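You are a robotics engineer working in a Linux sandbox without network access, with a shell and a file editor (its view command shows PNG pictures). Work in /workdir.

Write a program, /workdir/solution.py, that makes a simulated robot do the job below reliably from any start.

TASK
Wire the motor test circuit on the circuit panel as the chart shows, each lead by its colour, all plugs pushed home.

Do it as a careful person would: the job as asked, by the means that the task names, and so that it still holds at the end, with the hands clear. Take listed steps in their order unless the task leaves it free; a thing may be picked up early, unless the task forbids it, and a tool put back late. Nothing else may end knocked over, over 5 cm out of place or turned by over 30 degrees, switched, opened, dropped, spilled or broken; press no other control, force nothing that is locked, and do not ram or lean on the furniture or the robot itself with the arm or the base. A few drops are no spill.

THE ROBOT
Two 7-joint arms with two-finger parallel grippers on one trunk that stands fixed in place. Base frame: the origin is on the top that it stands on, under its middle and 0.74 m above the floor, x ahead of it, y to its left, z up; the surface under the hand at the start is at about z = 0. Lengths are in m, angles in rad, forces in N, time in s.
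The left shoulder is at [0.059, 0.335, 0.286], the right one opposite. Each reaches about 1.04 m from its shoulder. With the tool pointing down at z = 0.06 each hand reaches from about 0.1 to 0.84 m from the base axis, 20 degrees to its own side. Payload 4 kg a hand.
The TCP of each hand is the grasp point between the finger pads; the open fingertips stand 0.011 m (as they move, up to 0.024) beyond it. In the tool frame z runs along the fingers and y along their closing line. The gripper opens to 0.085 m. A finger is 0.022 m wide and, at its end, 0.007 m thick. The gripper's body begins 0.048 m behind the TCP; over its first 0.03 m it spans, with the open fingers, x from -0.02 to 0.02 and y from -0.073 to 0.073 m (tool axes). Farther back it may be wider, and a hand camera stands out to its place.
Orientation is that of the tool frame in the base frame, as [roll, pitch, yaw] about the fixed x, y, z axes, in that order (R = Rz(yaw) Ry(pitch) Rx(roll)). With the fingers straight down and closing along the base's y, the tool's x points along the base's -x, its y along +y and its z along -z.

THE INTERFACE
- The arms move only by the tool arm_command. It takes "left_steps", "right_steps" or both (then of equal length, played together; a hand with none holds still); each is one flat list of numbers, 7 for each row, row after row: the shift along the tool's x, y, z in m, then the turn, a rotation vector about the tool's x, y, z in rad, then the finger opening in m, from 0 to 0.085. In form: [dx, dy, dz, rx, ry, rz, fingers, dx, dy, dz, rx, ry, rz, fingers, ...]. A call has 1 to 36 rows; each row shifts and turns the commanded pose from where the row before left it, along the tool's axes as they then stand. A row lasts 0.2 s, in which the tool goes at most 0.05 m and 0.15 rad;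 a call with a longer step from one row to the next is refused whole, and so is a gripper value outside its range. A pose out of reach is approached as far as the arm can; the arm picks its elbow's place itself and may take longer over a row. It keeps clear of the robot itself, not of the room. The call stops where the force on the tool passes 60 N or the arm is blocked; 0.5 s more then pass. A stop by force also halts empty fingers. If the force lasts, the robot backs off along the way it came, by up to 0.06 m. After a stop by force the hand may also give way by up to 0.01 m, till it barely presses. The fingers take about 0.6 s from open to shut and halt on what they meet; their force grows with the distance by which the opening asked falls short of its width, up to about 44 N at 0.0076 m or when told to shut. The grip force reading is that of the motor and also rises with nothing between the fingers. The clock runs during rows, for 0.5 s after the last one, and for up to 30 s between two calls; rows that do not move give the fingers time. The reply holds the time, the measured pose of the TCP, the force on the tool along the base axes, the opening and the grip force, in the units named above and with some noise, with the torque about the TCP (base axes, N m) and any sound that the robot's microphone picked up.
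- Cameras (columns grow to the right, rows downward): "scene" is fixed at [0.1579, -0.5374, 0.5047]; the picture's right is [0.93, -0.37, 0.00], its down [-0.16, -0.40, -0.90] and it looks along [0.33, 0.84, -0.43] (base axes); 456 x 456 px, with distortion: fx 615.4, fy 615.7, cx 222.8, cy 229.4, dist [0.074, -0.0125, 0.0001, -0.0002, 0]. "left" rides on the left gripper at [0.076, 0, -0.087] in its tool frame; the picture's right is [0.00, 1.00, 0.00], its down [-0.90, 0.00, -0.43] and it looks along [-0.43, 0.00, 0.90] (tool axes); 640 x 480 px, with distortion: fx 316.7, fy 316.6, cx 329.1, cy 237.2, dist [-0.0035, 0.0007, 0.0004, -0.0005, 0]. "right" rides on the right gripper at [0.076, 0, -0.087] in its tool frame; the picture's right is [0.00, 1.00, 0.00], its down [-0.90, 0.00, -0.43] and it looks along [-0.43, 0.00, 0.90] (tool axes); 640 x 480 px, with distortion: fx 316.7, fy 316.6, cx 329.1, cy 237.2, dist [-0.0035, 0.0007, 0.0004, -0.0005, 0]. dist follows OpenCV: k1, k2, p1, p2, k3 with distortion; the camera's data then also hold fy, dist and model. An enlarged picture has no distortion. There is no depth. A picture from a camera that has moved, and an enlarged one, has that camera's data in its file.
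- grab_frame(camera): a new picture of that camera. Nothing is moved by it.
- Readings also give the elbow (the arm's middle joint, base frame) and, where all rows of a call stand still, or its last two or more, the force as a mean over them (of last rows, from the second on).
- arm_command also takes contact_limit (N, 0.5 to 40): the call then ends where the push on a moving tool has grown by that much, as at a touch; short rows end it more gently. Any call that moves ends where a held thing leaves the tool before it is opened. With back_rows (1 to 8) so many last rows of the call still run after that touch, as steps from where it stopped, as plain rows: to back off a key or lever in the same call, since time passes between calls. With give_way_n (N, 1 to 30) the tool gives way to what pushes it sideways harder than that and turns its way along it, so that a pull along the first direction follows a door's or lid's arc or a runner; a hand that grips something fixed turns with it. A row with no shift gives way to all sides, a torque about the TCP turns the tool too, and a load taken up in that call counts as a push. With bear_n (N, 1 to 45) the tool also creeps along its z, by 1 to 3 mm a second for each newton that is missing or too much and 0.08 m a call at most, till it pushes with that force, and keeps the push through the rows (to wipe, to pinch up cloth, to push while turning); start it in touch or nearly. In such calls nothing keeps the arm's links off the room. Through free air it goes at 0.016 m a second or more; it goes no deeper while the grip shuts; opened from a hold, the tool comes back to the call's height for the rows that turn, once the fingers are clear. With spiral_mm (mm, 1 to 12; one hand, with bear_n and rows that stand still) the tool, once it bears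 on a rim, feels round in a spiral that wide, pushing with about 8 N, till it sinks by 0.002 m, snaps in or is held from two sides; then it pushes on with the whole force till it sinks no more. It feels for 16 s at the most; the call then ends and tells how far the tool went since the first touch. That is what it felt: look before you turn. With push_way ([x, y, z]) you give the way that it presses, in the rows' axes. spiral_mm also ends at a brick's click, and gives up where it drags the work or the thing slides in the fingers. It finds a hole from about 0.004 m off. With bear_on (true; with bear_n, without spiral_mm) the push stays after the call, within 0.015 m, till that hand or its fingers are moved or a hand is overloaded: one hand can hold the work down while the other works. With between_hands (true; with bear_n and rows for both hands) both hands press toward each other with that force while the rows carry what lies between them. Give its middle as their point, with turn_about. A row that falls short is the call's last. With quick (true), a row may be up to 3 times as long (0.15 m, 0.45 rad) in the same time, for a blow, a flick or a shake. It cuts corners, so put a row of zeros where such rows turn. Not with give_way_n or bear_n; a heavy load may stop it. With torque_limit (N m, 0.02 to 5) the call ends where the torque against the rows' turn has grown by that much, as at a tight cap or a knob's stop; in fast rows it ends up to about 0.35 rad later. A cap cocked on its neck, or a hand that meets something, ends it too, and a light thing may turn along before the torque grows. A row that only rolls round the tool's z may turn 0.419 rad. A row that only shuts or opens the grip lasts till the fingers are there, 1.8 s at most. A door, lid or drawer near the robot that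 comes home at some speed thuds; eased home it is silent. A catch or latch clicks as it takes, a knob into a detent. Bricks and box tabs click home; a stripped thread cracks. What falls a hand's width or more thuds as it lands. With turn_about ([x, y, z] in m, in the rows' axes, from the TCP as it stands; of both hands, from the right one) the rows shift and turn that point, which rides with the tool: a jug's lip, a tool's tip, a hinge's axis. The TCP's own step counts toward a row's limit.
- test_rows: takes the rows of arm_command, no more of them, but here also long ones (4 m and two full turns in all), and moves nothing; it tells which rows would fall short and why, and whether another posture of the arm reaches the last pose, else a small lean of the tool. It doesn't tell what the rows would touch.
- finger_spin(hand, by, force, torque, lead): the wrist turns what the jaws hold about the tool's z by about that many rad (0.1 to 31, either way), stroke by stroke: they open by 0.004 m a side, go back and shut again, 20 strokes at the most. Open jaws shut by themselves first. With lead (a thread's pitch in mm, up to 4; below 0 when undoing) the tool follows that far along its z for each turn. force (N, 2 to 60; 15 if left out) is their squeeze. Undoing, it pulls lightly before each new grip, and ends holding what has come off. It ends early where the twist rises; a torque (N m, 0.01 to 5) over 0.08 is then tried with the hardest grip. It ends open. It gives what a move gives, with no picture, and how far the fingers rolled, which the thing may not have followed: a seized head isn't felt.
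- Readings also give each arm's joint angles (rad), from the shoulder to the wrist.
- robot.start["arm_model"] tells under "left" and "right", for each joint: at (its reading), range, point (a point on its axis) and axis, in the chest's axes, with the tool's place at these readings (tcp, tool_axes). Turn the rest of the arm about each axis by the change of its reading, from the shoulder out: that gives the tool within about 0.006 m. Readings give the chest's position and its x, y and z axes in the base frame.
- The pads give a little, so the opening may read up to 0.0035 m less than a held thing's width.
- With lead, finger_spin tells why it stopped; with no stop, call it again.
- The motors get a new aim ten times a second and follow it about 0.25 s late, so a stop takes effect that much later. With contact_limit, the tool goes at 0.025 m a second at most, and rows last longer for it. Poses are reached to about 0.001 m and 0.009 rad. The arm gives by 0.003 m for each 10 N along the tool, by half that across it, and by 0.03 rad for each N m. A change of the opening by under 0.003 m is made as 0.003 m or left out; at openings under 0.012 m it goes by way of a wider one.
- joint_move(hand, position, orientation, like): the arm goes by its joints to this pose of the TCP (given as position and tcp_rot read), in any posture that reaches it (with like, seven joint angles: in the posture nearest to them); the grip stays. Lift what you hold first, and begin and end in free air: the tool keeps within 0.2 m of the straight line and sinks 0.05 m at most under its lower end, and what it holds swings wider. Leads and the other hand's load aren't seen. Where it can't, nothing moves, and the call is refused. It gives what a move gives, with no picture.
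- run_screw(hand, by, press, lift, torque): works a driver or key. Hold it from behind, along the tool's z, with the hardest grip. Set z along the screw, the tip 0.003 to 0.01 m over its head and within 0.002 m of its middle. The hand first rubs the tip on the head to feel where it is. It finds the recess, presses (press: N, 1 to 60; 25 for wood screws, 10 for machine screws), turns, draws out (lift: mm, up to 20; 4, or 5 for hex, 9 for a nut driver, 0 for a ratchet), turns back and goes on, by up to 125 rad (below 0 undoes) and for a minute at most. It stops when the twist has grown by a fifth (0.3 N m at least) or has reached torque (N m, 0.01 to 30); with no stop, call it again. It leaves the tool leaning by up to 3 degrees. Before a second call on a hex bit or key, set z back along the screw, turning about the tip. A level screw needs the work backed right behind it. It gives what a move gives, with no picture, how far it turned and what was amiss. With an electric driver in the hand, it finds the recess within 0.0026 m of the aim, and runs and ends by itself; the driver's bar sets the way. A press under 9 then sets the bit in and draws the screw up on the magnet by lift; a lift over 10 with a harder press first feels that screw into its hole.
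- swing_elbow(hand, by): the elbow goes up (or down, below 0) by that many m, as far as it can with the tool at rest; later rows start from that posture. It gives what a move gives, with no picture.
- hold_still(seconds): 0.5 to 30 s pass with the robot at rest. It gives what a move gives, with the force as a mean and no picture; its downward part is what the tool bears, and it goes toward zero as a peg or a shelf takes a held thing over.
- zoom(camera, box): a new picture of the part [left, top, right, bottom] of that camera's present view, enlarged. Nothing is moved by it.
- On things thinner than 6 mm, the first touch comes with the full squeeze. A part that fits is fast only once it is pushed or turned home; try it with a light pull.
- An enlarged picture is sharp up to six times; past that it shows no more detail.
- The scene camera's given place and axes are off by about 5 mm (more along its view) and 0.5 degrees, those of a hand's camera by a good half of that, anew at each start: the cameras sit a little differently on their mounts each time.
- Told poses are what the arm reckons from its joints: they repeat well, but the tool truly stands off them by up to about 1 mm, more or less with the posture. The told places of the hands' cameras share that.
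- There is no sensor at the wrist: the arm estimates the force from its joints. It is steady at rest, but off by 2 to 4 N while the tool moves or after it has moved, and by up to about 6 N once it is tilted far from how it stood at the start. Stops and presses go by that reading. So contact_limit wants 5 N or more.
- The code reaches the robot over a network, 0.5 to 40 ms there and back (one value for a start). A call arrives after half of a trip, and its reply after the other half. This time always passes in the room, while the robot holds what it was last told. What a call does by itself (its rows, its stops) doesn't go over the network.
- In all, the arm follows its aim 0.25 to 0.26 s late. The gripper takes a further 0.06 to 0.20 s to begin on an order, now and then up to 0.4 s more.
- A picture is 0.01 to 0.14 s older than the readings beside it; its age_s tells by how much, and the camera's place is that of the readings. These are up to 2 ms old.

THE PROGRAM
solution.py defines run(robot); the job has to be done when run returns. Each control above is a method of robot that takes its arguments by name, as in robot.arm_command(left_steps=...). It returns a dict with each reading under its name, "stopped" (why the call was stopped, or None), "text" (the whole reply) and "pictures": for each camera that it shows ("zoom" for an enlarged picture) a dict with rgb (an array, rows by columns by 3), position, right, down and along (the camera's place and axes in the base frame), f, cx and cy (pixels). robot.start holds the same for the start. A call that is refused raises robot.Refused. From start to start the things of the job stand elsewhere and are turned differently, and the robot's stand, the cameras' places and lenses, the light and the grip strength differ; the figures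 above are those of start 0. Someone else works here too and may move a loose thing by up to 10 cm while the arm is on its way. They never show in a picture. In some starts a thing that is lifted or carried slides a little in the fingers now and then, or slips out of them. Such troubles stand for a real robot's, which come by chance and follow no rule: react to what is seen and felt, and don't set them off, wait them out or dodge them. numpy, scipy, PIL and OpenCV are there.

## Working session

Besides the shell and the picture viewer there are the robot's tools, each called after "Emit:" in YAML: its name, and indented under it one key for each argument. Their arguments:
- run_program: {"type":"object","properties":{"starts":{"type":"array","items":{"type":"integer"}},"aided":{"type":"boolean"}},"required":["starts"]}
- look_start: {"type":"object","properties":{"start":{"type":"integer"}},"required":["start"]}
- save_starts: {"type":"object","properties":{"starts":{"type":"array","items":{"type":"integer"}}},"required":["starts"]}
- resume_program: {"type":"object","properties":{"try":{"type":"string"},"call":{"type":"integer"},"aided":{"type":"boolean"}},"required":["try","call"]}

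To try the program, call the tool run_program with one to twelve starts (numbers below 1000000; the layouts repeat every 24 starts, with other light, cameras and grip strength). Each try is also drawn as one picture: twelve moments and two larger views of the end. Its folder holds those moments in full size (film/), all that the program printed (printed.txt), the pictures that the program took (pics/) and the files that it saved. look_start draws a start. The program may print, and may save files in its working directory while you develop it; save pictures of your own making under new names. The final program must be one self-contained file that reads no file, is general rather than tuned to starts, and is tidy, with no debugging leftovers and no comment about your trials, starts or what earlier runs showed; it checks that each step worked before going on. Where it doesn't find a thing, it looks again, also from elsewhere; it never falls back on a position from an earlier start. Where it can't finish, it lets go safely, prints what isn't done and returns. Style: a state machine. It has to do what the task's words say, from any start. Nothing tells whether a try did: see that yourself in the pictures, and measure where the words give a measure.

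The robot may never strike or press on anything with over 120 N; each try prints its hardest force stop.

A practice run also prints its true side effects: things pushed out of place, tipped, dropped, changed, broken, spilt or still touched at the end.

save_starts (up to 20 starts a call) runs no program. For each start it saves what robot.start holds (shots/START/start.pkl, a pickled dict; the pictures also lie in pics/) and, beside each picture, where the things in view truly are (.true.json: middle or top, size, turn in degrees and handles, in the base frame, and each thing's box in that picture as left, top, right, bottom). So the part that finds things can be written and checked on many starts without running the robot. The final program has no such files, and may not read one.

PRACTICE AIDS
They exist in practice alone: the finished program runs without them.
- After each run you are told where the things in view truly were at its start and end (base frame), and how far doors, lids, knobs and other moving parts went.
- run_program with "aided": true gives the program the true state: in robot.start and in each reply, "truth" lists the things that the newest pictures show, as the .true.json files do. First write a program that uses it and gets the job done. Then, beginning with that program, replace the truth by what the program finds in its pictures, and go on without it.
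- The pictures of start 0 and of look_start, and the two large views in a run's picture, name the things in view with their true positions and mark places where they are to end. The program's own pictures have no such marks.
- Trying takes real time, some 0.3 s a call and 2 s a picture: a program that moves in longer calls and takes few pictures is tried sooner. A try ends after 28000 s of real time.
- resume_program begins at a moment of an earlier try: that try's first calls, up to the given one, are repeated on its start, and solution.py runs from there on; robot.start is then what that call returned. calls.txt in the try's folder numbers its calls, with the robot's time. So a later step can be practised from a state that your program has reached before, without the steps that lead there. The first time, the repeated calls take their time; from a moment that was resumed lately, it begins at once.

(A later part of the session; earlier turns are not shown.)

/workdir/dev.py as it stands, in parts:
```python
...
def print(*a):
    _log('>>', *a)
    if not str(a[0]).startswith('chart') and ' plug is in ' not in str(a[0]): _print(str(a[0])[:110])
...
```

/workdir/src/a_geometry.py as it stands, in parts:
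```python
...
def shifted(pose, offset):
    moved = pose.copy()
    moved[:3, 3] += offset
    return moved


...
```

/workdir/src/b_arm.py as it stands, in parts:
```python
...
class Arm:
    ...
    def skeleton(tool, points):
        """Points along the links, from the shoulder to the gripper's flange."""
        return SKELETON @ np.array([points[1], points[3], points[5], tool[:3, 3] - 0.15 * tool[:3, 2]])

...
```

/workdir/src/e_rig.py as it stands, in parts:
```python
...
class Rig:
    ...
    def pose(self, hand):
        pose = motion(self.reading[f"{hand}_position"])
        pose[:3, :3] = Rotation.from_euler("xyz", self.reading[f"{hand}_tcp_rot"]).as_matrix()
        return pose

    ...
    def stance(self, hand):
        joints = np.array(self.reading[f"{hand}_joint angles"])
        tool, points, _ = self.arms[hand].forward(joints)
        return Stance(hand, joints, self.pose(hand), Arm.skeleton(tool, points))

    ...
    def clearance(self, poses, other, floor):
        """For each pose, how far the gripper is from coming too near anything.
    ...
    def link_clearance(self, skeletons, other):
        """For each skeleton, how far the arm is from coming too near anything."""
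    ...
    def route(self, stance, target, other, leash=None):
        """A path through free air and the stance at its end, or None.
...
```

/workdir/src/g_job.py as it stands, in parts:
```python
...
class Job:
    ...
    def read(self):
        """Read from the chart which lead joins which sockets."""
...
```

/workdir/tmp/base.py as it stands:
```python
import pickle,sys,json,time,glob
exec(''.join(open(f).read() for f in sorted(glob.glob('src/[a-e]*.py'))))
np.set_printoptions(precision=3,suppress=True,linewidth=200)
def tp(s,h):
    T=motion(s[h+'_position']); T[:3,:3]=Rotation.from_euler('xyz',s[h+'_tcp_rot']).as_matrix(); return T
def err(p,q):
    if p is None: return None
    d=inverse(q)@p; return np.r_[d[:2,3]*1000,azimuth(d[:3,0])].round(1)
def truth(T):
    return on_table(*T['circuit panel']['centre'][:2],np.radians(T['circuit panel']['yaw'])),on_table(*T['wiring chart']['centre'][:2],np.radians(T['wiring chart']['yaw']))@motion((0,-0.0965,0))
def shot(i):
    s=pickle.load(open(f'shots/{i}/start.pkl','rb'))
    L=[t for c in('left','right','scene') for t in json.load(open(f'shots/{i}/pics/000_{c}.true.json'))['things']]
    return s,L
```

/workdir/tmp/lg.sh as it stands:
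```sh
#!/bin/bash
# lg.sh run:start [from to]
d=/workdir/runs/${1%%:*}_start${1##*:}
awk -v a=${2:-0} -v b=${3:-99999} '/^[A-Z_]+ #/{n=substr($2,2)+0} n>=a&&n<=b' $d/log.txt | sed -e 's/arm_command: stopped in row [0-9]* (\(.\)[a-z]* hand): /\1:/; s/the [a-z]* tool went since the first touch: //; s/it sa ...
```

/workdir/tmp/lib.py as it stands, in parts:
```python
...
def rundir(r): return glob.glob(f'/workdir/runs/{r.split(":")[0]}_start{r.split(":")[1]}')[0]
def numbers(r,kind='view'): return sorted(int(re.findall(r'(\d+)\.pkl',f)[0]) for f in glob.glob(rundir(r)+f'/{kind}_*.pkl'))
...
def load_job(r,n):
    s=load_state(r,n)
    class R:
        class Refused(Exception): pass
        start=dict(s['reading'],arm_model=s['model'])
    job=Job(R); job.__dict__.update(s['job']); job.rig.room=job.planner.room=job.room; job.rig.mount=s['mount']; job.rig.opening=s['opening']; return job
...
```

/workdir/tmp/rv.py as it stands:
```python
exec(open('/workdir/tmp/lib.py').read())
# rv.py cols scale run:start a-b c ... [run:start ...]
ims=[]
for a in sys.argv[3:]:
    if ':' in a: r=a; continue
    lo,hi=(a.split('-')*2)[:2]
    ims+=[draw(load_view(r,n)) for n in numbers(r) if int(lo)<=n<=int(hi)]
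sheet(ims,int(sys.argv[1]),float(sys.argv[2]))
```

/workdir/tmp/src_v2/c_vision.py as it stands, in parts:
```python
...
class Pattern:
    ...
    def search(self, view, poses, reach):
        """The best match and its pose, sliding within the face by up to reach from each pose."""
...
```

View /workdir/tmp/a.png

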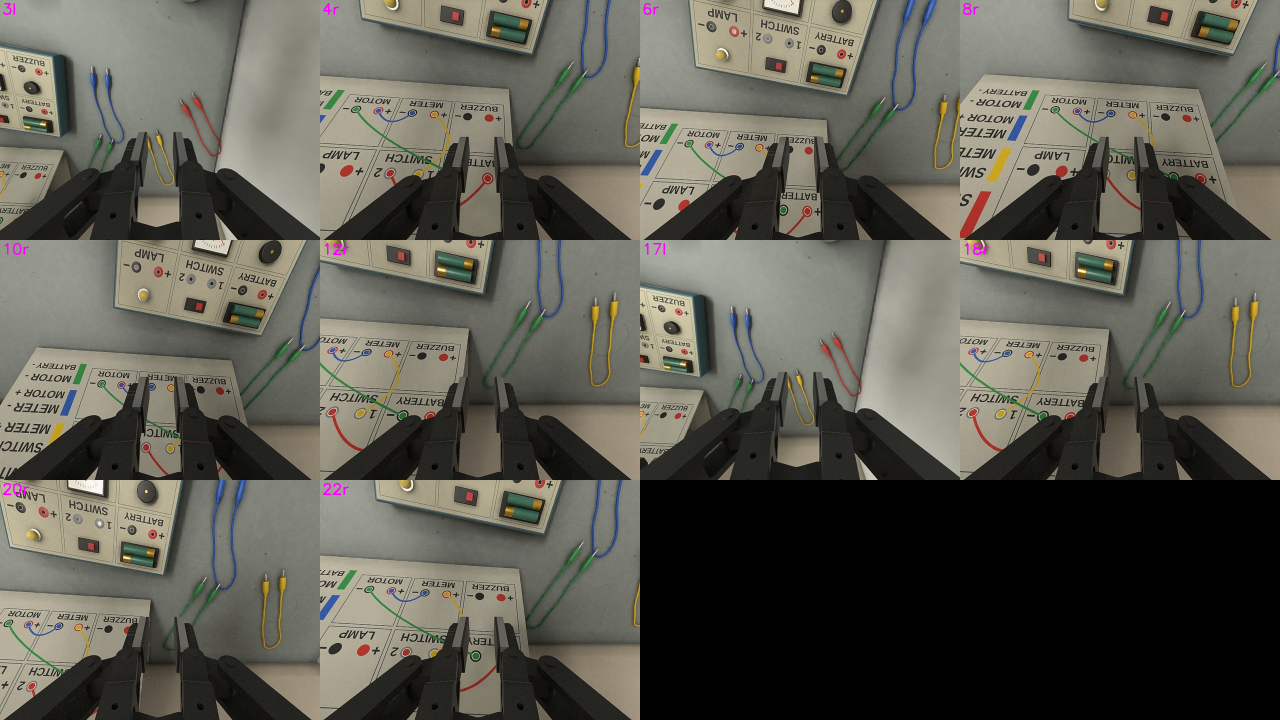

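```bash
cd /workdir; cat > tmp/t15.py <<'P'
exec(open('/workdir/tmp/lib.py').read())
r='014:4'
for n in (0,14,28,36):
    j=load_job(r,n); print(n,j.room.panel is not None and j.room.panel[:2,3],j.room.chart is not None and j.room.chart[:2,3],j.room.walls,j.rig.pose('left')[:3,3],j.rig.pose('right')[:3,3],j.rig.stance('right').skeleton[7],j.rig.stance('left').skeleton[7])
j=load_job(r,14); rig=j.rig
for sh in ((-0.07, 0, 0), (0, -0.1, 0), (-0.07, -0.1, 0),(0.05,0,0),(0,0,0.05)):
    s=rig.stance('left'); t=shifted(s.pose,sh); print(sh,bool(rig.route(s,t,rig.stance('right'))),bool(rig.route(s,t,None)),rig.clearance([s.pose,t],rig.stance('right'),0.11),rig.link_clearance(s.skeleton[None],rig.stance('right')),rig.link_clearance(s.skeleton[None],None))
for s in range(24):
    d=pickle.load(open(f'/workdir/shots/{s}/start.pkl','rb')); print(s,d['left_position'],d['right_position'],d['right_elbow'])
P
python tmp/t15.py; cat tmp/fake.py | head -70
```

```text
0 False False {} [0.254 0.277 0.293] [ 0.456 -0.06   0.232] [ 0.247 -0.264  0.657] [0.007 0.085 0.624]
14 [ 0.278 -0.094] [ 0.45  -0.223] {'left': (array([ 0.,  1., -0.]), np.float64(0.43791735974206686))} [0.255 0.277 0.293] [0.456 0.019 0.234] [ 0.26  -0.206  0.634] [0.007 0.086 0.624]
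28 [ 0.278 -0.094] [ 0.45  -0.223] {'left': (array([ 0.,  1., -0.]), np.float64(0.43791735974206686))} [0.255 0.277 0.293] [ 0.496 -0.18   0.234] [ 0.238 -0.306  0.666] [0.007 0.086 0.624]
36 [ 0.278 -0.094] [ 0.45  -0.223] {'left': (array([ 0.,  1., -0.]), np.float64(0.43791735974206686))} [0.255 0.277 0.293] [ 0.426 -0.181  0.233] [ 0.182 -0.316  0.688] [0.007 0.086 0.624]
(-0.07, 0, 0) False False [0.062 0.023] [-0.033] [-0.033]
(0, -0.1, 0) False False [0.062 0.095] [-0.033] [-0.033]
(-0.07, -0.1, 0) False False [0.062 0.075] [-0.033] [-0.033]
(0.05, 0, 0) True True [0.062 0.083] [-0.033] [-0.033]
(0, 0, 0.05) False False [0.062 0.083] [-0.033] [-0.033]
0 [0.3596, 0.5337, 0.3621] [0.4516, 0.0855, 0.2646] [0.2371, -0.141, 0.617]
1 [0.4994, 0.5191, 0.2927] [0.3752, 0.0292, 0.2795] [0.1779, -0.2029, 0.6688]
2 [0.4312, 0.456, 0.3081] [0.3764, 0.0097, 0.2645] [0.1782, -0.2139, 0.673]
3 [0.3623, 0.5119, 0.3432] [0.3753, 0.0251, 0.3014] [0.1701, -0.2049, 0.6721]
4 [0.2544, 0.2766, 0.2926] [0.4557, -0.0605, 0.2321] [0.2461, -0.265, 0.6571]
5 [0.2703, 0.2614, 0.361] [0.3743, -0.037, 0.3007] [0.1299, -0.22, 0.686]
6 [0.3705, 0.548, 0.3263] [0.3752, 0.0292, 0.2858] [0.1781, -0.204, 0.6701]
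7 [0.4476, 0.4962, 0.327] [0.3691, 0.0729, 0.2319] [0.194, -0.1651, 0.649]
8 [0.4649, 0.6077, 0.2678] [0.3754, 0.0281, 0.2715] [0.1819, -0.204, 0.6681]
9 [0.4122, 0.6291, 0.3304] [0.3741, 0.0366, 0.2985] [0.177, -0.2009, 0.6693]
10 [0.2556, 0.2761, 0.2702] [0.3761, -0.0058, 0.3027] [0.1642, -0.2279, 0.6808]
11 [0.4009, 0.3664, 0.308] [0.3761, 0.0038, 0.337] [0.1549, -0.2171, 0.6801]
12 [0.4091, 0.5142, 0.3523] [0.3759, 0.0118, 0.232] [0.188, -0.207, 0.6671]
13 [0.3863, 0.494, 0.3372] [0.3757, 0.0121, 0.2696] [0.1788, -0.2139, 0.6731]
14 [0.4351, 0.5726, 0.3465] [0.3745, 0.0327, 0.3023] [0.176, -0.204, 0.6699]
15 [0.4958, 0.5373, 0.3201] [0.3728, 0.0516, 0.2323] [0.1951, -0.182, 0.6557]
16 [0.3978, 0.4692, 0.3193] [0.3714, 0.0588, 0.2609] [0.191, -0.1841, 0.658]
17 [0.5173, 0.5339, 0.2898] [0.4508, 0.0903, 0.2893] [0.2349, -0.1368, 0.6158]
18 [0.4265, 0.4594, 0.3032] [0.3764, 0.0047, 0.2574] [0.1782, -0.215, 0.673]
19 [0.4346, 0.4522, 0.324] [0.3755, 0.0248, 0.2322] [0.187, -0.1949, 0.6639]
20 [0.3481, 0.5216, 0.362] [0.3709, 0.0634, 0.2719] [0.1862, -0.1799, 0.6579]
21 [0.4342, 0.5676, 0.3058] [0.374, 0.0428, 0.2318] [0.1931, -0.187, 0.658]
22 [0.4451, 0.6066, 0.2691] [0.377, -0.0, 0.2317] [0.186, -0.214, 0.6702]
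23 [0.3198, 0.3301, 0.3507] [0.3748, -0.0219, 0.3569] [0.1211, -0.207, 0.6831]
import pickle,sys,json,time,glob,copy
exec('\n\n'.join(open(f).read() for f in sorted(glob.glob('src/*.py'))))
np.set_printoptions(precision=3,suppress=True,linewidth=200)
src=open('tmp/base.py').read(); exec(src[src.index('def tp'):])
WALLS={0:(.695,.709),1:(.743,.658),2:(.695,.709),3:(.685,.703),4:(.44,.66),5:(.44,.66),6:(.742,.664),7:(.69,.715),8:(.694,.712),9:(.799,.697),10:(.44,.66),11:(.449,.658),12:(.699,.706),13:(.745,.661),14:(.692,.718),15:(.695,.709),16:(.738,.661),17:(.74,.664),18:(.683,.72),19:(.691,.715),20:(.695,.649),21:(.747,.652),22:(.795,.703),23:(.443,.655)}
class Fake:
    class Refused(Exception): pass
    def __init__(s,start): s.start=start; s.r={k:copy.deepcopy(v) for k,v in start.items() if k!='pictures'}; s.r['stopped']=None; s.r['text']='heard: snap'; s.rig=None; s.rows=0
    def arm_command(s,**kw):
        h='left' if 'left_steps' in kw else 'right'; R=np.reshape(kw[h+'_steps'],(-1,7)); T=tp(s.r,h); P=[]
        if (np.linalg.norm(R[:,:3],axis=1)>0.05).any() or (np.linalg.norm(R[:,3:6],axis=1)>0.15).any(): raise s.Refused('step')
        for r in R: T=T@motion(r[:3],r[3:6]); P.append(T)
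        if 'bear_n' in kw: T=shifted(T,-0.011*UP); P.append(T)
        s.rows+=len(R)+2.5
        f=s.rig.arms[h].follow(np.array(s.r[h+'_joint angles']),P); s.r=dict(s.r); s.r['stopped']=None if f else 'fake: cannot follow'
        if f: s.r[h+'_joint angles']=f[0]; s.r[h+'_position']=T[:3,3]; s.r[h+'_tcp_rot']=Rotation.from_matrix(T[:3,:3]).as_euler('xyz')
        s.r[h+'_gripper_width']=max(R[-1,6],0.011); s.r['t']=s.rows*0.2
        return s.r
    def swing_elbow(s,hand,by):
        arm=s.rig.arms[hand]; q=np.array(s.r[hand+'_joint angles']); T=tp(s.r,hand)
        for _ in range(80):
            tool,p,ax=arm.forward(q); J=np.vstack([np.cross(ax,tool[:3,3]-p).T,ax.T]); n=np.linalg.svd(J)[2][-1]
            d=np.cross(ax[:3],p[3]-p[:3])[:,2]@n[:3]
            if abs(d)<0.003: break
            f=arm.follow(q+0.03*np.sign(d)*n,[T])
            if not f or (f[0]<arm.low+0.07).any() or (f[0]>arm.high-0.07).any(): break
            q=f[0]
        s.r=dict(s.r); s.r[hand+'_joint angles']=q; return s.r
WIRING={'red':['BATTERY +','SWITCH 2'],'yellow':['SWITCH 1','METER +'],'blue':['METER -','MOTOR +'],'green':['MOTOR -','BATTERY -']}
def setup(i):
    s,L=shot(i); f=Fake(s); job=Job(f); f.rig=job.rig
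    job.room.panel,job.room.chart=truth({t['name']:t for t in L}); job.room.walls={'left':(heading(90),WALLS[i][0]),'back':(heading(0),WALLS[i][1])}
    job.wiring=WIRING; plugs={c:[] for c in WIRING}
    for t in L:
        if t['name'].endswith(' plug'):
            a=heading(t['yaw']-90); a=a if a[0]<0 else -a; p=Plug(np.array([*t['centre'][:2],0.0055])+0.0095*a,a); c=t['name'].split()[0]
            if all(np.linalg.norm(p.front-q.front)>0.003 for q in plugs[c]): plugs[c].append(p)
    for h in OTHER: job.rig.grip(h,NARROW)
    return job,plugs
if __name__=='__main__':
  for i in map(int,sys.argv[1:]):
    job,plugs=setup(i); rig=job.rig; rng=np.random.default_rng(i); out=[]; t0=time.process_time()
    Rig.look=lambda *a: None; Job.crowding=lambda *a: 0; Job.relocate_panel=lambda *a: True; Job.panel_has_moved=lambda *a: False; standing_height=lambda *a: 0.0
    Job.measure_held=lambda s,f: s.held.moved(s.rig.pose(s.holder))
    def find_plugs(v,c,room,known=(),near=None): return list(plugs[c])
    tv=Rig.__dict__.get('_tv') or Rig.take_view; Rig._tv=tv
    def tv2(s,h,*a):
        r=tv(s,h,*a)
        if not r: out.append('noview-'+h[0])
        return r
    Rig.take_view=tv2
    for hand,tops in (("right",(180,90,0)),("left",(90,0,-90))):
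        if np.linalg.norm(rig.pose(OTHER[hand])[:2,3]-job.room.panel[:2,3])<0.3: rig.make_room(OTHER[hand],job.room.panel[:3,3])
        for top in tops:
            rig.take_view(hand,job.socket_points,-UP,0.27,heading(top)); out.append('%.0f'%azimuth(rig.pose(hand)[:3,0]))
    rel=Job.__dict__.get('_rel') or Job.release; Job._rel=rel
    def release(s):
        e=s.errand; p=s.held.moved(rig.pose(s.holder)); plugs[e.colour][:]=[q for q in plugs[e.colour] if q is not e.plug]
        if e.socket not in s.seated:
            a=heading(azimuth(p.axis)); plugs[e.colour].append(Plug(p.front*(1,1,0)+0.0055*UP,a))
        elif len(s.open_sockets(e.colour))==1:
            while 1:
                az=rng.normal(85,20); P=s.room.socket(e.socket)*(1,1,0)+rng.uniform(0.17,0.28)*heading(az)+0.0055*UP
                if s.room.ground_distance(P[None]+0.04*UP)[0]>0.035 and s.room.side_distance(P[None])[0]>0.02: break
            plugs[e.colour][:]=[Plug(P,heading(az+rng.normal(20,35)))]
        rel(s)
    Job.release=release
    P=print; print=lambda *a: None
    state=job.watch; n=0
    while state and n<90:
```

View /workdir/runs/014_start4/film.png

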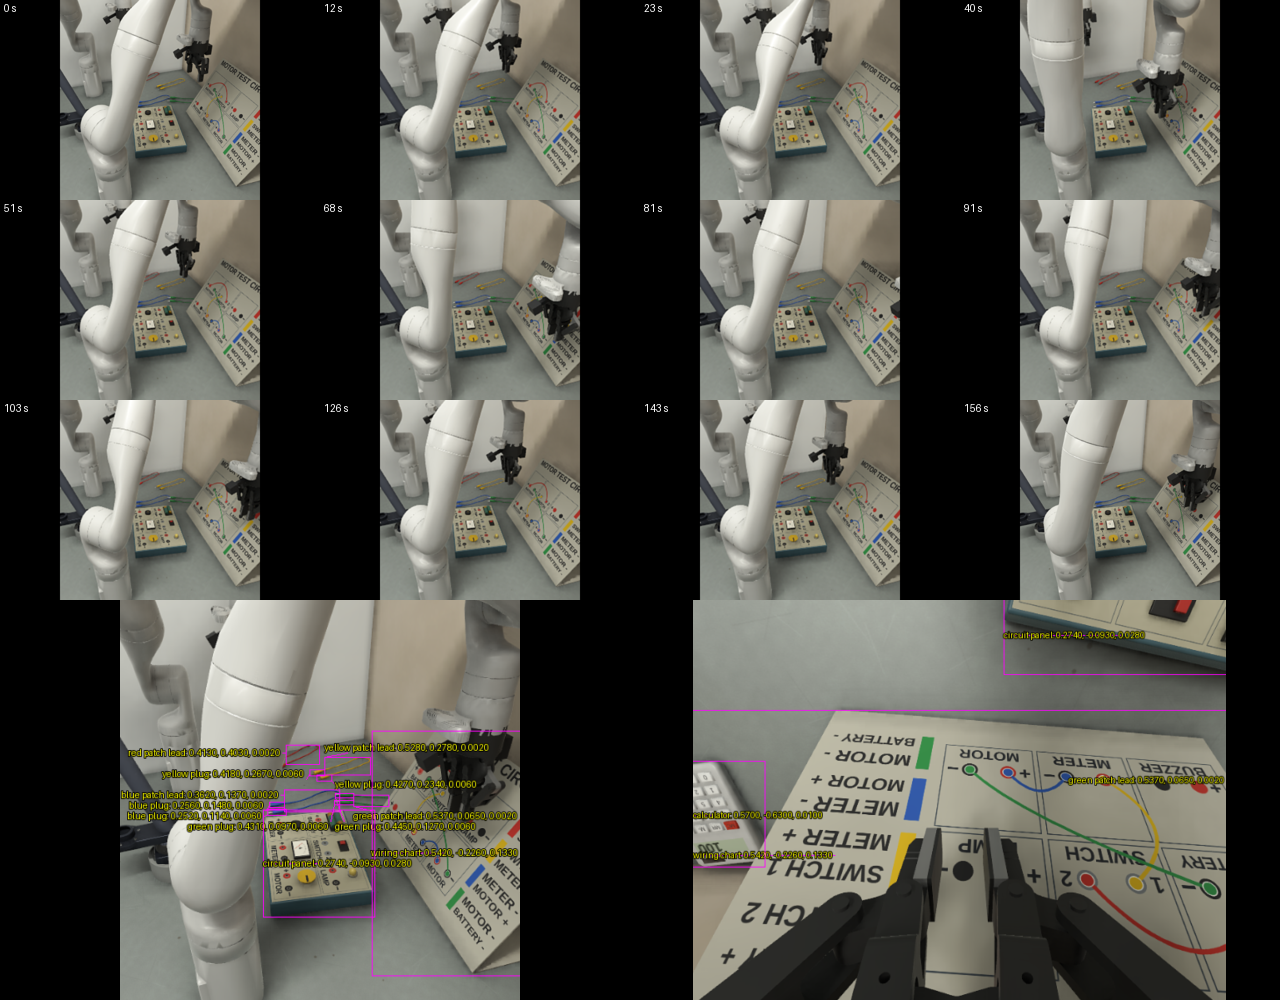

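```bash
cd /workdir; bash tmp/lg.sh 014:6 | grep -v "^PICK\|^LET_STAND" | cut -c1-330 | sed -n '22,60p'
```

```text
LAY_DOWN#164
WATCH#168 | blue MOTOR + [0.336 0.333 0.006] az -45 el 0 m 0.57 ('left', 1, 0, -8, 0, 0.007) True {'r': 2, 'y': 2, 'b': 1}
APPROACH#173 | make room right | [0.335 0.334 0.006] az -45 el 0 m 0.56 err [-0.6 0.7 -0.5] tilt 0/90
HAND_OVER#181 | meet [0.36 0.382 0.184] (0, 20) | held [-3.8 21.5] ang 89 moved [-0.3 0.1] 1 m 0.64 w 10.9 err [ 0.9 -1.3 0.6] tilt 41/50
INSERT#191 | panel [267.8 162.4] -115.6 | held [ 4.7 36.7] ang 18 moved [0. 0.1] 2 m 0.70 w 10.9 err [ 0.7 -0.9 1.1] tilt 88/1 | feel True cam -25 0 13.0 | #199 r:sank ['[0.0019, -0.0007, -0.0113]', 'heard: snap'] | home True [0.3 0.2 1.3] F [ 0.7 0.9 -0.9]
WATCH#201 | red BATTERY + [0.21 0.556 0.006] az -170 el 0 m 0.66 ('left', 1, 0, 0, 0, 0.007) True {'r': 2, 'y': 2}
APPROACH#205 | [0.21 0.557 0.006] az -170 el 0 m 0.65 err [ 1.3 0.5 -0.5] tilt 0/90
HAND_OVER#211 | meet [0.36 0.381 0.183] (0, 20) | held [-4.2 20.3] ang 88 moved [-0.3 -0.2] 2 m 0.50 w 10.9 err [-0.1 -1. 0.6] tilt 41/51
INSERT#221 | panel [267.9 161.9] -115.5 | held [ 4.3 37.2] ang 19 moved [0.2 0. ] 1 m 0.71 w 10.9 err [ 0. -0.1 0.5] tilt 89/2 | #228 r:touch [] | feel True cam -161 0 16.3 | #229 r:sank ['[-0.0008, -0.0001, -0.0113]', 'heard: snap'] | home True [0.6 0.3 0.6] F [ 2.9 -0.3 0.1]
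WATCH#231 | red SWITCH 2 [0.355 0.429 0.006] az 114 el 0 m 0.65 ('left', 1, 0, 0, 0, 0.007) True {'r': 1, 'y': 2}
APPROACH#235 | [0.356 0.428 0.006] az 114 el 0 m 0.64 err [ 0.8 -0.4 -0.5] tilt 0/90
HAND_OVER#241 | meet [0.365 0.42 0.184] (0, 20) | held [-3.8 20.7] ang 88 moved [-0.3 -0. ] 2 m 0.63 w 10.9 err [-0.3 -0.8 1.4] tilt 42/50
INSERT#250 | panel [267.8 162.2] -115.5 | held [ 4.2 37.3] ang 20 moved [-0.6 0.8] 0 m 0.75 w 10.9 err [-0.1 -0.3 0.1] tilt 90/2 | feel True cam 154 0 12.7 | #259 r:sank ['[-0.001, 0.0015, -0.0113]', 'heard: snap'] | home True [ 0.7 -0.1 1. ] F [ 2.2 -1. -0.1]
WATCH#261 | yellow SWITCH 1 [0.406 0.544 0.006] az -157 el 0 m 0.62 ('left', 1, 0, 0, 0, 0.007) True {'y': 2}
APPROACH#265 | [0.406 0.544 0.006] az -157 el 0 m 0.62 err [ 0. 0.2 -0.5] tilt 0/90
HAND_OVER#271 | meet [0.365 0.419 0.183] (0, 20) | held [-3.6 19.9] ang 90 moved [-0.7 0.1] 0 m 0.55 w 10.9 err [ 0.1 -1.7 0.8] tilt 40/50
INSERT#280 | panel [268.1 162.2] -115.5 | held [ 4.1 38.2] ang 19 moved [-0.3 1.3] 1 m 0.69 w 10.9 err [ 0.7 -0.1 0.5] tilt 89/1 | feel True cam -160 0 12.1 | #289 r:sank ['[-0.001, 0.0004, -0.011]', 'heard: snap'] | home True [1.1 0.1 0.4] F [ 2.2 -0.6 0.9]
WATCH#291 | yellow METER + [0.385 0.399 0.006] az 91 el 0 m 0.62 ('left', 1, 0, 0, 0, 0.007) True {'y': 1}
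APPROACH#295 | [0.385 0.4 0.006] az 91 el 0 m 0.60 err [ 0.2 -1. -0.5] tilt 0/89
HAND_OVER#301 | meet [0.352 0.421 0.182] (0, 20) | held [-4.5 20.3] ang 88 moved [-0.3 -0.4] 2 m 0.53 w 10.9 err [ 0.4 -1.3 1.3] tilt 42/49
INSERT#310 | panel [268. 160.4] -115.6 | held [ 4.5 36. ] ang 22 moved [0.7 0.2] 3 m 0.57 w 10.9 err [ 0.3 -0.9 1.4] tilt 88/2 | feel True cam -25 0 12.7 | #319 r:sank ['[0.0006, 0.0007, -0.0111]', 'heard: snap'] | home True [-0. 1.9 1.1] F [1. 1.6 0. ]
WATCH#321 | yellow METER + [0.385 0.4 0.006] az 91 el 0 m 0.60 ('left', 1, 0, 0, 0, 0.007) True {'y': 1}
INSPECT#321 | make room left | panel [268.5 162.4] -115.5 | stands green None | stands green 1.5 | stands blue 0.0 | stands blue 6.0 | stands red -2.0 | stands red 1.0 | stands yellow 1.0 | stands yellow 2.0 | make room right | panel [268. 161.8] -115.7 | stands green None | stands blue 2.5 | make room left | panel [268. 161.8] 
WATCH#360 | cpu 11 |>> watch: no plug was found that a hand can take
RECOVER#416
WATCH#418
INSPECT#418 | make room left | panel [267.9 162.5] -115.5 | stands green None | make room right | panel [267.9 162.5] -115.5 | stands green None | make room left | panel [267.9 162.5] -115.5 | stands green None | make room right | panel [267.9 162.5] -115.5 | stands green None | make room left | panel [267.9 162.5] -115.5 | stan
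WATCH#450 | cpu 6 |>> watch: no plug was found that a hand can take
RECOVER#507
WATCH#509
INSPECT#509 | make room left | panel [268.1 161.9] -115.6 | stands green None | make room right | panel [268.1 161.9] -115.6 | stands green None | make room left | panel [268. 162.5] -115.5 | stands green None | make room right | panel [268. 162.5] -115.5 | stands green None | make room left | panel [268.1 161.9] -115.7 | stands
WATCH#540 | cpu 12 |>> watch: no plug was found that a hand can take
RECOVER#599
WATCH#601
INSPECT#601 | make room left | panel [268.1 161.9] -115.7 | stands green None | make room right | panel [268.1 161.9] -115.7 | stands green None | make room left | panel [267.9 162.4] -115.5 | stands green None | make room right | panel [267.9 162.4] -115.5 | stands green None | make room left | panel [268. 162.1] -115.6 | stand
WATCH#632 |>> watch: no plug was found that a hand can take
RECOVER#692
WATCH#694
INSPECT#694 | make room left | panel [268. 162.1] -115.6 | stands green None | make room right | panel [268. 162.1] -115.6 | stands green None | make room left | panel [268. 162.1] -115.6 | stands green None | make room right | panel [268. 162.1] -115.6 | stands green None | make room left | panel [268.7 162.3] -115.5 | stands g
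```

View /workdir/runs/014_start6/film.png

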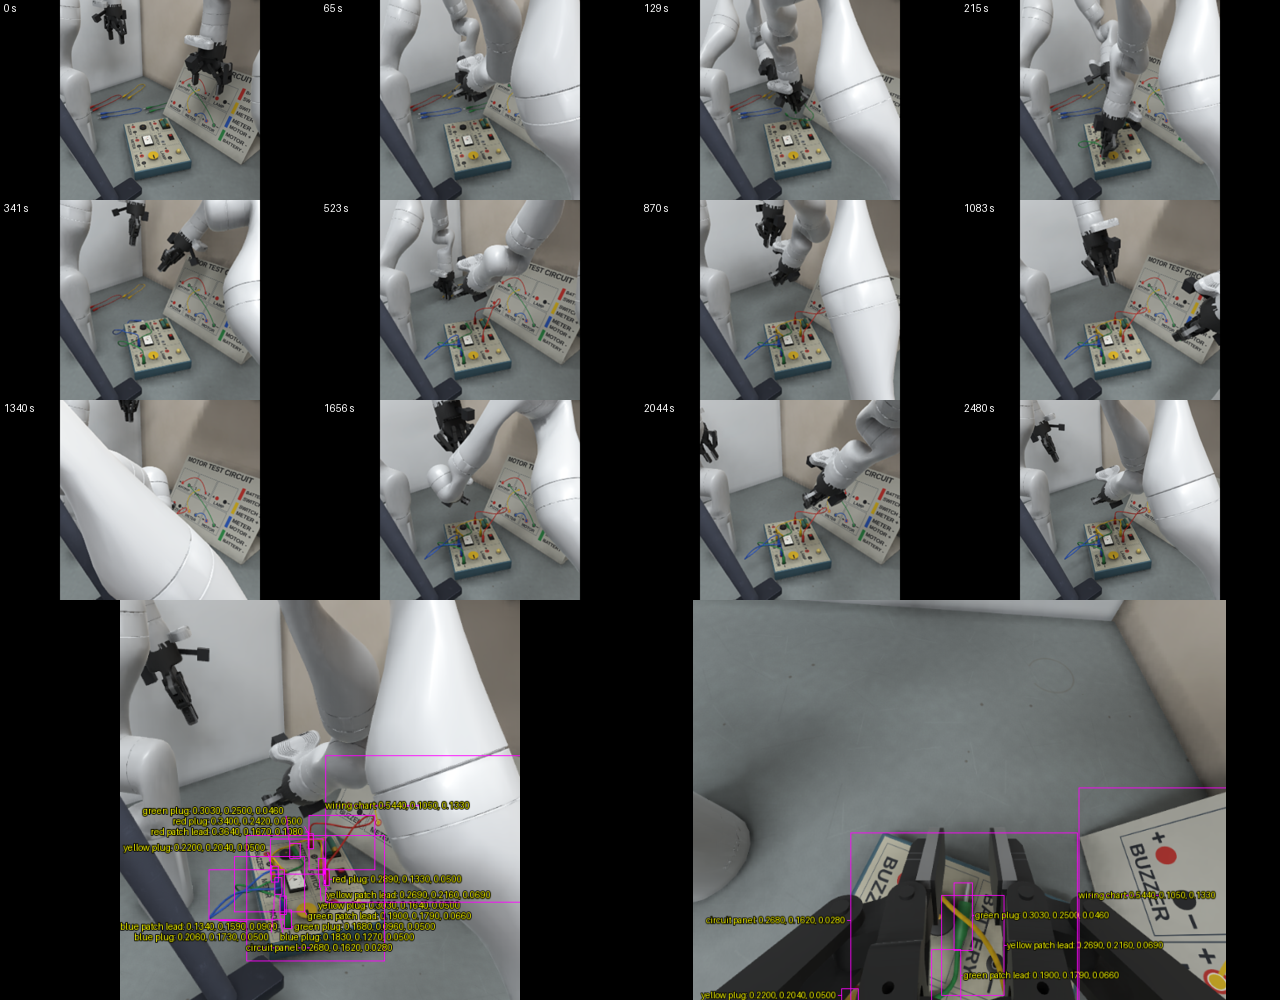

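```bash
cd /workdir; bash tmp/lg.sh 014:6 0 163| grep -v "^PICK\|^LET_STAND\|^APPR" | cut -c1-520 | tail -n +5; cat > tmp/tr.py <<'P'
exec(open('/workdir/tmp/lib.py').read())
# tr.py run:start colour [from to]
r=sys.argv[1]; lo,hi=(map(int,sys.argv[3:5]) if len(sys.argv)>3 else (0,9999)); last=None
for n in numbers(r):
    if lo<=n<=hi:
        T=pickle.load(open(f'{rundir(r)}/view_{n}.pkl','rb'))['truth'] or []
        cur=sorted((tuple(t['centre']),t.get('tilt')) for t in T if t['name']==sys.argv[2]+' plug')
        if cur and cur!=last: print(n,cur); last=cur
P
python tmp/tr.py 014:6 green 0 330
```

```text
WATCH#20 | green BATTERY - [0.413 0.371 0.006] az 168 el 0 m 0.60 ('left', -1, 0, 0, 0, 0.007) True {'r': 2, 'y': 2, 'g': 2, 'b': 2}
HAND_OVER#32 | meet [0.368 0.419 0.183] (-60, 20) | held [ 4.9 19.1] ang -90 moved [ 1.1 -0.8] 0 m 0.58 w 10.9 err [ 0.6 -0.9 0.9] tilt 25/65
INSERT#42 | panel [267.5 162. ] -115.5 | held [ 1.2 37.5] ang 17 moved [-2. 2.7] 3 m 0.37 w 10.9 err [-2. 0.2 -0.9] tilt 87/0 | feel True cam -25 0 15.5 | #51 arm_command: ['[-0.0006, 0.0001, -0.0043]'] | home False [-0.3 0.5 11.4] F [-2.9 -3.5 8.1] | panel [267.6 162.3] -115.4 | held [ 6.6 31.3] ang 20 moved [ 5.3 -6.2] 4 m 0.61 w 10.9 err [-2. -0.5 2.5] tilt 86/26 | panel [267.4 162. ] -115.5 | held [ 6.1 31.9] ang
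WATCH#74 | green MOTOR - [0.385 0.367 0.005] az 84 el -10 m 0.66 ('left', 1, 10, 0, 0, 0.007) True {'r': 2, 'y': 2, 'g': 1, 'b': 2}
HAND_OVER#85 | meet [0.36 0.379 0.186] (0, 20) | held [-4.2 21.4] ang 79 moved [-0.2 0.7] 1 m 0.57 w 10.9 err [-0. -0.7 0. ] tilt 41/51 | meet [0.32 0.419 0.187] (0, 10) | held [-4.4 21.5] ang 79 moved [-0.2 0. ] 0 m 0.51 w 10.9 err [ 0.8 -1.6 0.1] tilt 40/52
INSERT#99 | panel [267.4 162.4] -115.5 | held [ 3.4 37.1] ang 14 moved [0.5 0.2] 2 m 0.65 w 10.9 err [-0. 0.1 1.4] tilt 88/3 | feel True cam -25 0 13.0 | #108 r:sank ['[0.0024, -0.0007, -0.0111]', 'heard: snap'] | home True [0.3 0.4 1. ] F [-0.9 0.1 2.1]
WATCH#110 | blue METER - [0.211 0.476 0.006] az 158 el 0 m 0.60 ('left', 1, 20, 0, 0, 0.007) True {'r': 2, 'y': 2, 'b': 2}
HAND_OVER#121 | meet [0.362 0.411 0.192] (0, 10) | held [-4.2 22.4] ang 70 moved [0.1 0.5] 0 m 0.70 w 10.9 err [-0.2 -0.2 -0.2] tilt 25/65
INSERT#131 | panel [267.8 162.4] -115.5 | held [ 2.1 38.8] ang 8 moved [ 0.1 -0.5] 2 m 0.68 w 10.9 err [ 0.1 -0.4 0.6] tilt 89/1 | feel True cam -41 0 12.7 | #140 r:sank ['[0.0012, 0.0002, -0.0111]', 'heard: snap'] | home True [-0.4 0.5 0.8] F [0.9 0.8 0.3]
WATCH#142 | blue MOTOR + [0.245 0.351 0.006] az 57 el 0 m 0.42 ('right', 1, 10, 0, 10, 0.007) True {'r': 2, 'y': 2, 'b': 1}
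HAND_OVER#152 | meet [0.368 0.312 0.185] (0, 20) | held [-5.1 21.6] ang 79 moved [-1.5 0.5] 1 m 0.54 w 10.9 err [-0.9 1. 0. ] tilt 41/51
INSERT#162 | make room right |>> insert: the blue plug did not go into MOTOR +
RECOVER#162

3 [((0.421, 0.369, 0.006), 90), ((0.429, 0.402, 0.006), 90)]
35 [((0.363, 0.397, 0.174), 65), ((0.417, 0.406, 0.007), 77)]
45 [((0.325, 0.212, 0.124), 0), ((0.397, 0.379, 0.007), 77)]
56 [((0.321, 0.21, 0.127), 26), ((0.385, 0.361, 0.007), 77)]
61 [((0.323, 0.212, 0.122), 22), ((0.387, 0.358, 0.007), 77)]
71 [((0.313, 0.215, 0.049), 74), ((0.383, 0.358, 0.007), 77)]
78 [((0.312, 0.234, 0.046), 90), ((0.383, 0.358, 0.007), 77)]
88 [((0.307, 0.251, 0.045), 90), ((0.36, 0.358, 0.176), 51)]
92 [((0.304, 0.254, 0.045), 90), ((0.32, 0.399, 0.176), 52)]
102 [((0.168, 0.095, 0.124), 3), ((0.304, 0.252, 0.047), 96)]
114 [((0.168, 0.096, 0.05), 1), ((0.303, 0.251, 0.046), 93)]
155 [((0.168, 0.096, 0.05), 0), ((0.303, 0.25, 0.046), 93)]
234 [((0.168, 0.096, 0.05), 0), ((0.304, 0.25, 0.046), 93)]
244 [((0.168, 0.096, 0.05), 0), ((0.303, 0.25, 0.046), 93)]
325 [((0.168, 0.096, 0.05), 0), ((0.303, 0.25, 0.046), 91)]
```

```bash
cd /workdir; sed -n '/^INSERT #42/,/^WATCH #74/p' runs/014_start6/log.txt | cut -c1-220; python tmp/rv.py 4 0.5 014:6 35-36 45-47 56-71
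```

```text
INSERT #42 t=87
   panel [267.5 162. ] -115.5
   held [ 1.2 37.5] ang 17 moved [-2.   2.7] 3 m 0.37 w 10.9 err [-2.   0.2 -0.9] tilt 87/0
   feel True cam -25 0 15.5
  #51 arm_command:  ['the right tool went since the first touch: [-0.0006, 0.0001, -0.0043]']
   home False [-0.3  0.5 11.4] F [-2.9 -3.5  8.1]
   panel [267.6 162.3] -115.4
   held [ 6.6 31.3] ang 20 moved [ 5.3 -6.2] 4 m 0.61 w 10.9 err [-2.  -0.5  2.5] tilt 86/26
   panel [267.4 162. ] -115.5
   held [ 6.1 31.9] ang 20 moved [-0.5  0.7] 0 m 0.34 w 10.9 err [ 1.7 -1.4  1.5] tilt 90/22
  #69 arm_command: stopped in row 6 (right hand): the force on the tool changed []
   feel True cam -25 1 16.0
  #70 arm_command: stopped in row 4 (right hand): it sank and bears again, or i ['the right tool went since the first touch: [-0.0128, 0.0037, -0.0211]']
   held [ 5.4 31.3] ang 14 moved [-0.7 -0.6] 7 m 0.64 w 10.9 err [ 0.3 -0.3 -4.1] tilt 83/74
   home True [-12.7   4.4  -4.5] F [-0.8 -0.3  2.2]
LET_STAND #72 t=162
>> green plug is in BATTERY -
WATCH #74 t=166
```

View /workdir/tmp/a.png

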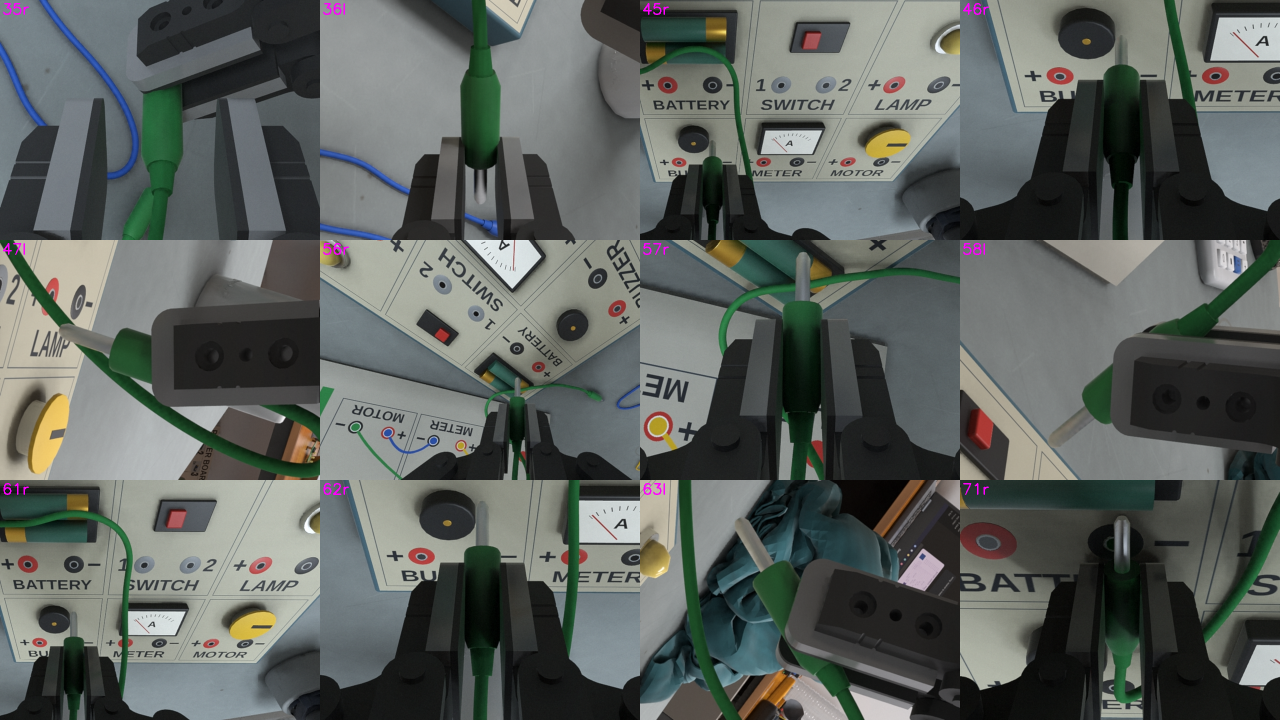

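```bash
cd /workdir; cat > tmp/t16.py <<'P'
import glob,re,sys
import numpy as np
rows=[]
for f in sorted(sum((glob.glob(f'/workdir/runs/{r}_start*/log.txt') for r in sys.argv[1:]),[])):
    st=None
    for l in open(f):
        m=re.match(r'([A-Z_]+) #(\d+)',l)
        if m: st=m.groups()
        m=re.search(r'held \[(.*?)\] ang (\S+) moved \[(.*?)\] (\d+) m (\S+) w \S+ err \[(.*?)\] tilt (\d+)/(\d+)',l)
        if m:
            mv=np.array(m[3].split(),float); e=np.array(m[6].split(),float); te=abs(90-int(m[7])-min(int(m[8]),180-int(m[8])))
            rows.append((st[0],f.split('/')[-2],st[1],float(m[5]),np.linalg.norm(mv),int(m[4]),np.linalg.norm(e[:2]),e[2],te))
        elif 'held not seen' in l: print('not seen',f.split('/')[-2],st)
for s in ('HAND_OVER','INSERT'):
    R=[r for r in rows if r[0]==s]; A=np.array([r[3:] for r in R]); print(s,len(R),'pcts (match, moved, turned, exy, ez, etilt)'); print(np.percentile(A,[5,25,50,75,95],axis=0).round(2))
    for r in R:
        if r[3]<0.5 or r[6]>2 or r[8]>5 or r[4]>2.5: print('  ',r[1],r[2],*np.round(r[3:],2))
P
python tmp/t16.py 013 014; bash tmp/lg.sh 014:2 | grep -v "^PICK\|^LET_STAND\|^APPR" | grep -A12 -B2 "did not go" | cut -c1-400
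```

```text
not seen 013_start19 ('HAND_OVER', '157')
HAND_OVER 86 pcts (match, moved, turned, exy, ez, etilt)
[[ 0.43  0.24  0.    0.51 -0.6   0.  ]
 [ 0.52  0.61  1.    0.85  0.    1.  ]
 [ 0.6   0.89  1.    1.07  0.45  1.  ]
 [ 0.68  1.33  2.    1.38  0.8   2.  ]
 [ 0.76  2.18  4.    1.7   1.3   3.  ]]
   013_start0 62 0.46 3.3 2.0 2.26 1.3 2.0
   013_start0 162 0.41 1.84 2.0 1.32 -1.0 2.0
   013_start5 138 0.48 0.54 1.0 1.1 0.1 2.0
   013_start5 197 0.46 0.78 3.0 0.51 1.2 4.0
   013_start5 266 0.72 4.49 32.0 0.7 0.6 2.0
   013_start5 357 0.45 0.78 1.0 0.71 -0.5 1.0
   013_start9 153 0.47 0.89 1.0 1.49 1.2 1.0
   014_start1 275 0.48 1.39 4.0 0.86 1.0 4.0
   014_start2 284 0.42 0.99 1.0 1.39 -0.2 2.0
   014_start2 348 0.29 1.06 1.0 0.98 0.9 1.0
   014_start2 381 0.49 0.81 4.0 1.7 0.2 2.0
   014_start3 32 0.36 0.61 0.0 0.92 -0.2 0.0
   014_start7 46 0.3 0.94 1.0 0.85 -0.5 2.0
   014_start7 78 0.49 0.73 0.0 1.62 0.0 0.0
   014_start7 237 0.7 2.22 1.0 2.34 -0.1 1.0
INSERT 85 pcts (match, moved, turned, exy, ez, etilt)
[[ 0.43  0.15  0.    0.16 -0.86  0.  ]
 [ 0.52  0.5   1.    0.41  0.1   1.  ]
 [ 0.63  0.81  1.    0.6   0.5   1.  ]
 [ 0.71  1.12  2.    0.92  1.    2.  ]
 [ 0.77  2.27  4.    1.86  1.6  20.8 ]]
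   013_start0 40 0.47 0.81 1.0 0.32 0.8 1.0
   013_start0 104 0.47 0.5 2.0 0.81 -0.3 1.0
   013_start0 141 0.62 3.36 4.0 1.0 -1.7 3.0
   013_start0 172 0.43 1.3 1.0 1.0 -0.3 0.0
   013_start0 203 0.44 0.1 1.0 1.34 -0.3 1.0
   013_start0 266 0.44 1.2 3.0 0.63 0.0 1.0
   013_start5 46 0.44 0.54 0.0 0.6 0.8 0.0
   014_start2 230 0.44 0.45 1.0 0.58 0.5 1.0
   014_start2 230 0.49 5.37 1.0 1.43 2.0 16.0
   014_start2 230 0.66 2.26 0.0 2.55 -0.9 41.0
   014_start2 230 0.55 1.39 10.0 1.3 -5.0 68.0
   014_start2 326 0.49 1.03 3.0 0.92 0.4 2.0
   014_start2 359 0.43 1.43 3.0 0.32 0.3 2.0
   014_start2 463 0.49 1.43 4.0 0.85 1.0 2.0
   014_start3 41 0.32 0.81 2.0 0.4 0.1 1.0
   014_start3 101 0.37 0.81 1.0 0.32 1.3 2.0
   014_start3 195 0.47 0.54 1.0 0.51 0.8 1.0
   014_start6 42 0.37 3.36 3.0 2.01 -0.9 3.0
   014_start6 42 0.61 8.16 4.0 2.06 2.5 22.0
   014_start6 42 0.34 0.86 0.0 2.2 1.5 22.0
   014_start6 42 0.64 0.92 7.0 0.42 -4.1 67.0
   014_start7 87 0.45 0.2 2.0 0.63 1.6 0.0
WATCH#32 | blue METER - [0.286 0.391 0.006] az -173 el 0 m 0.58 ('left', -1, 10, 0, 0, 0.007) True {'r': 2, 'y': 2, 'g': 2, 'b': 2}
HAND_OVER#42 | meet [0.333 0.447 0.183] (-80, 10) | held [ 5.7 19.6] ang -81 moved [ 0.9 -1.7] 1 m 0.55 w 10.9 err [0.7 0.1 2. ] tilt 39/51
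INSERT#52 | make room left |>> insert: the blue plug did not go into METER -
RECOVER#53
LAY_DOWN#54
WATCH#59 | blue METER - [0.298 0.432 0.006] az 131 el 0 m 0.57 ('left', 1, 10, 0, 0, 0.007) True {'r': 2, 'y': 2, 'g': 2, 'b': 2}
HAND_OVER#70 | meet [0.36 0.404 0.189] (0, 20) | held [-4.3 21. ] ang 82 moved [-0.4 0.3] 2 m 0.59 w 10.9 err [ 0.4 -0.3 0.3] tilt 23/68
INSERT#80 | panel [317.4 179.1] -89.3 | held [ 4.6 36.7] ang 19 moved [ 0.4 -0.7] 1 m 0.70 w 10.9 err [0.1 0.1 0.9] tilt 88/1 | panel [317.3 179. ] -89.4 | held [ 4.3 37.4] ang 20 moved [-0.3 0.7] 1 m 0.57 w 10.9 err [-0.3 0.4 -0.2] tilt 88/2 | feel True cam -74 0 12.4 | #93 r:sank ['[0.0001, 0.0002, -0.0149]', 'heard: snap'] | home True [-0.4 2.2 -3.3] F [-0.8 -0.9 1.5]
WATCH#95 | blue MOTOR + [0.335 0.378 0.005] az 36 el -12 m 0.60 ('left', 1, 10, 0, 0, 0.007) True {'r': 2, 'y': 2, 'g': 2, 'b': 1}
HAND_OVER#106 | meet [0.365 0.368 0.185] (0, 10) | held [-5.4 21.3] ang 58 moved [-1.2 1.2] 22 m 0.62 w 11.3 err [ 0.3 -1.6 0.4] tilt 62/27 | make room right |>> hand_over: the hands cannot meet
RECOVER#113
LAY_DOWN#114
WATCH#118 | blue MOTOR + [0.389 0.394 0.006] az 69 el 0 m 0.62 ('right', 1, 20, 0, -10, 0.007) True {'r': 2, 'y': 2, 'g': 2, 'b': 1}
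HAND_OVER#133 | meet [0.352 0.364 0.188] (0, 20) | held [-5.4 21.6] ang 79 moved [-1. 0.8] 1 m 0.76 w 10.9 err [ 0.7 -0.8 0.5] tilt 26/64 | meet [0.352 0.369 0.185] (0, 10) | held [-5.4 21.6] ang 78 moved [0. 0.] 1 m 0.61 w 10.9 err [ 1.3 -0.6 0.6] tilt 41/50
INSERT#148 | panel [317.2 179.1] -89.3 | held [ 3.6 36.5] ang 14 moved [-0.1 0.1] 1 m 0.65 w 10.9 err [ 0.3 -0.3 0. ] tilt 89/1 | feel True cam 1 0 12.1 | #157 r:sank ['[0.0015, 0.0004, -0.019]', 'heard: snap'] | home True [-1.1 0. -7. ] F [-1.6 0.5 3.3]
```

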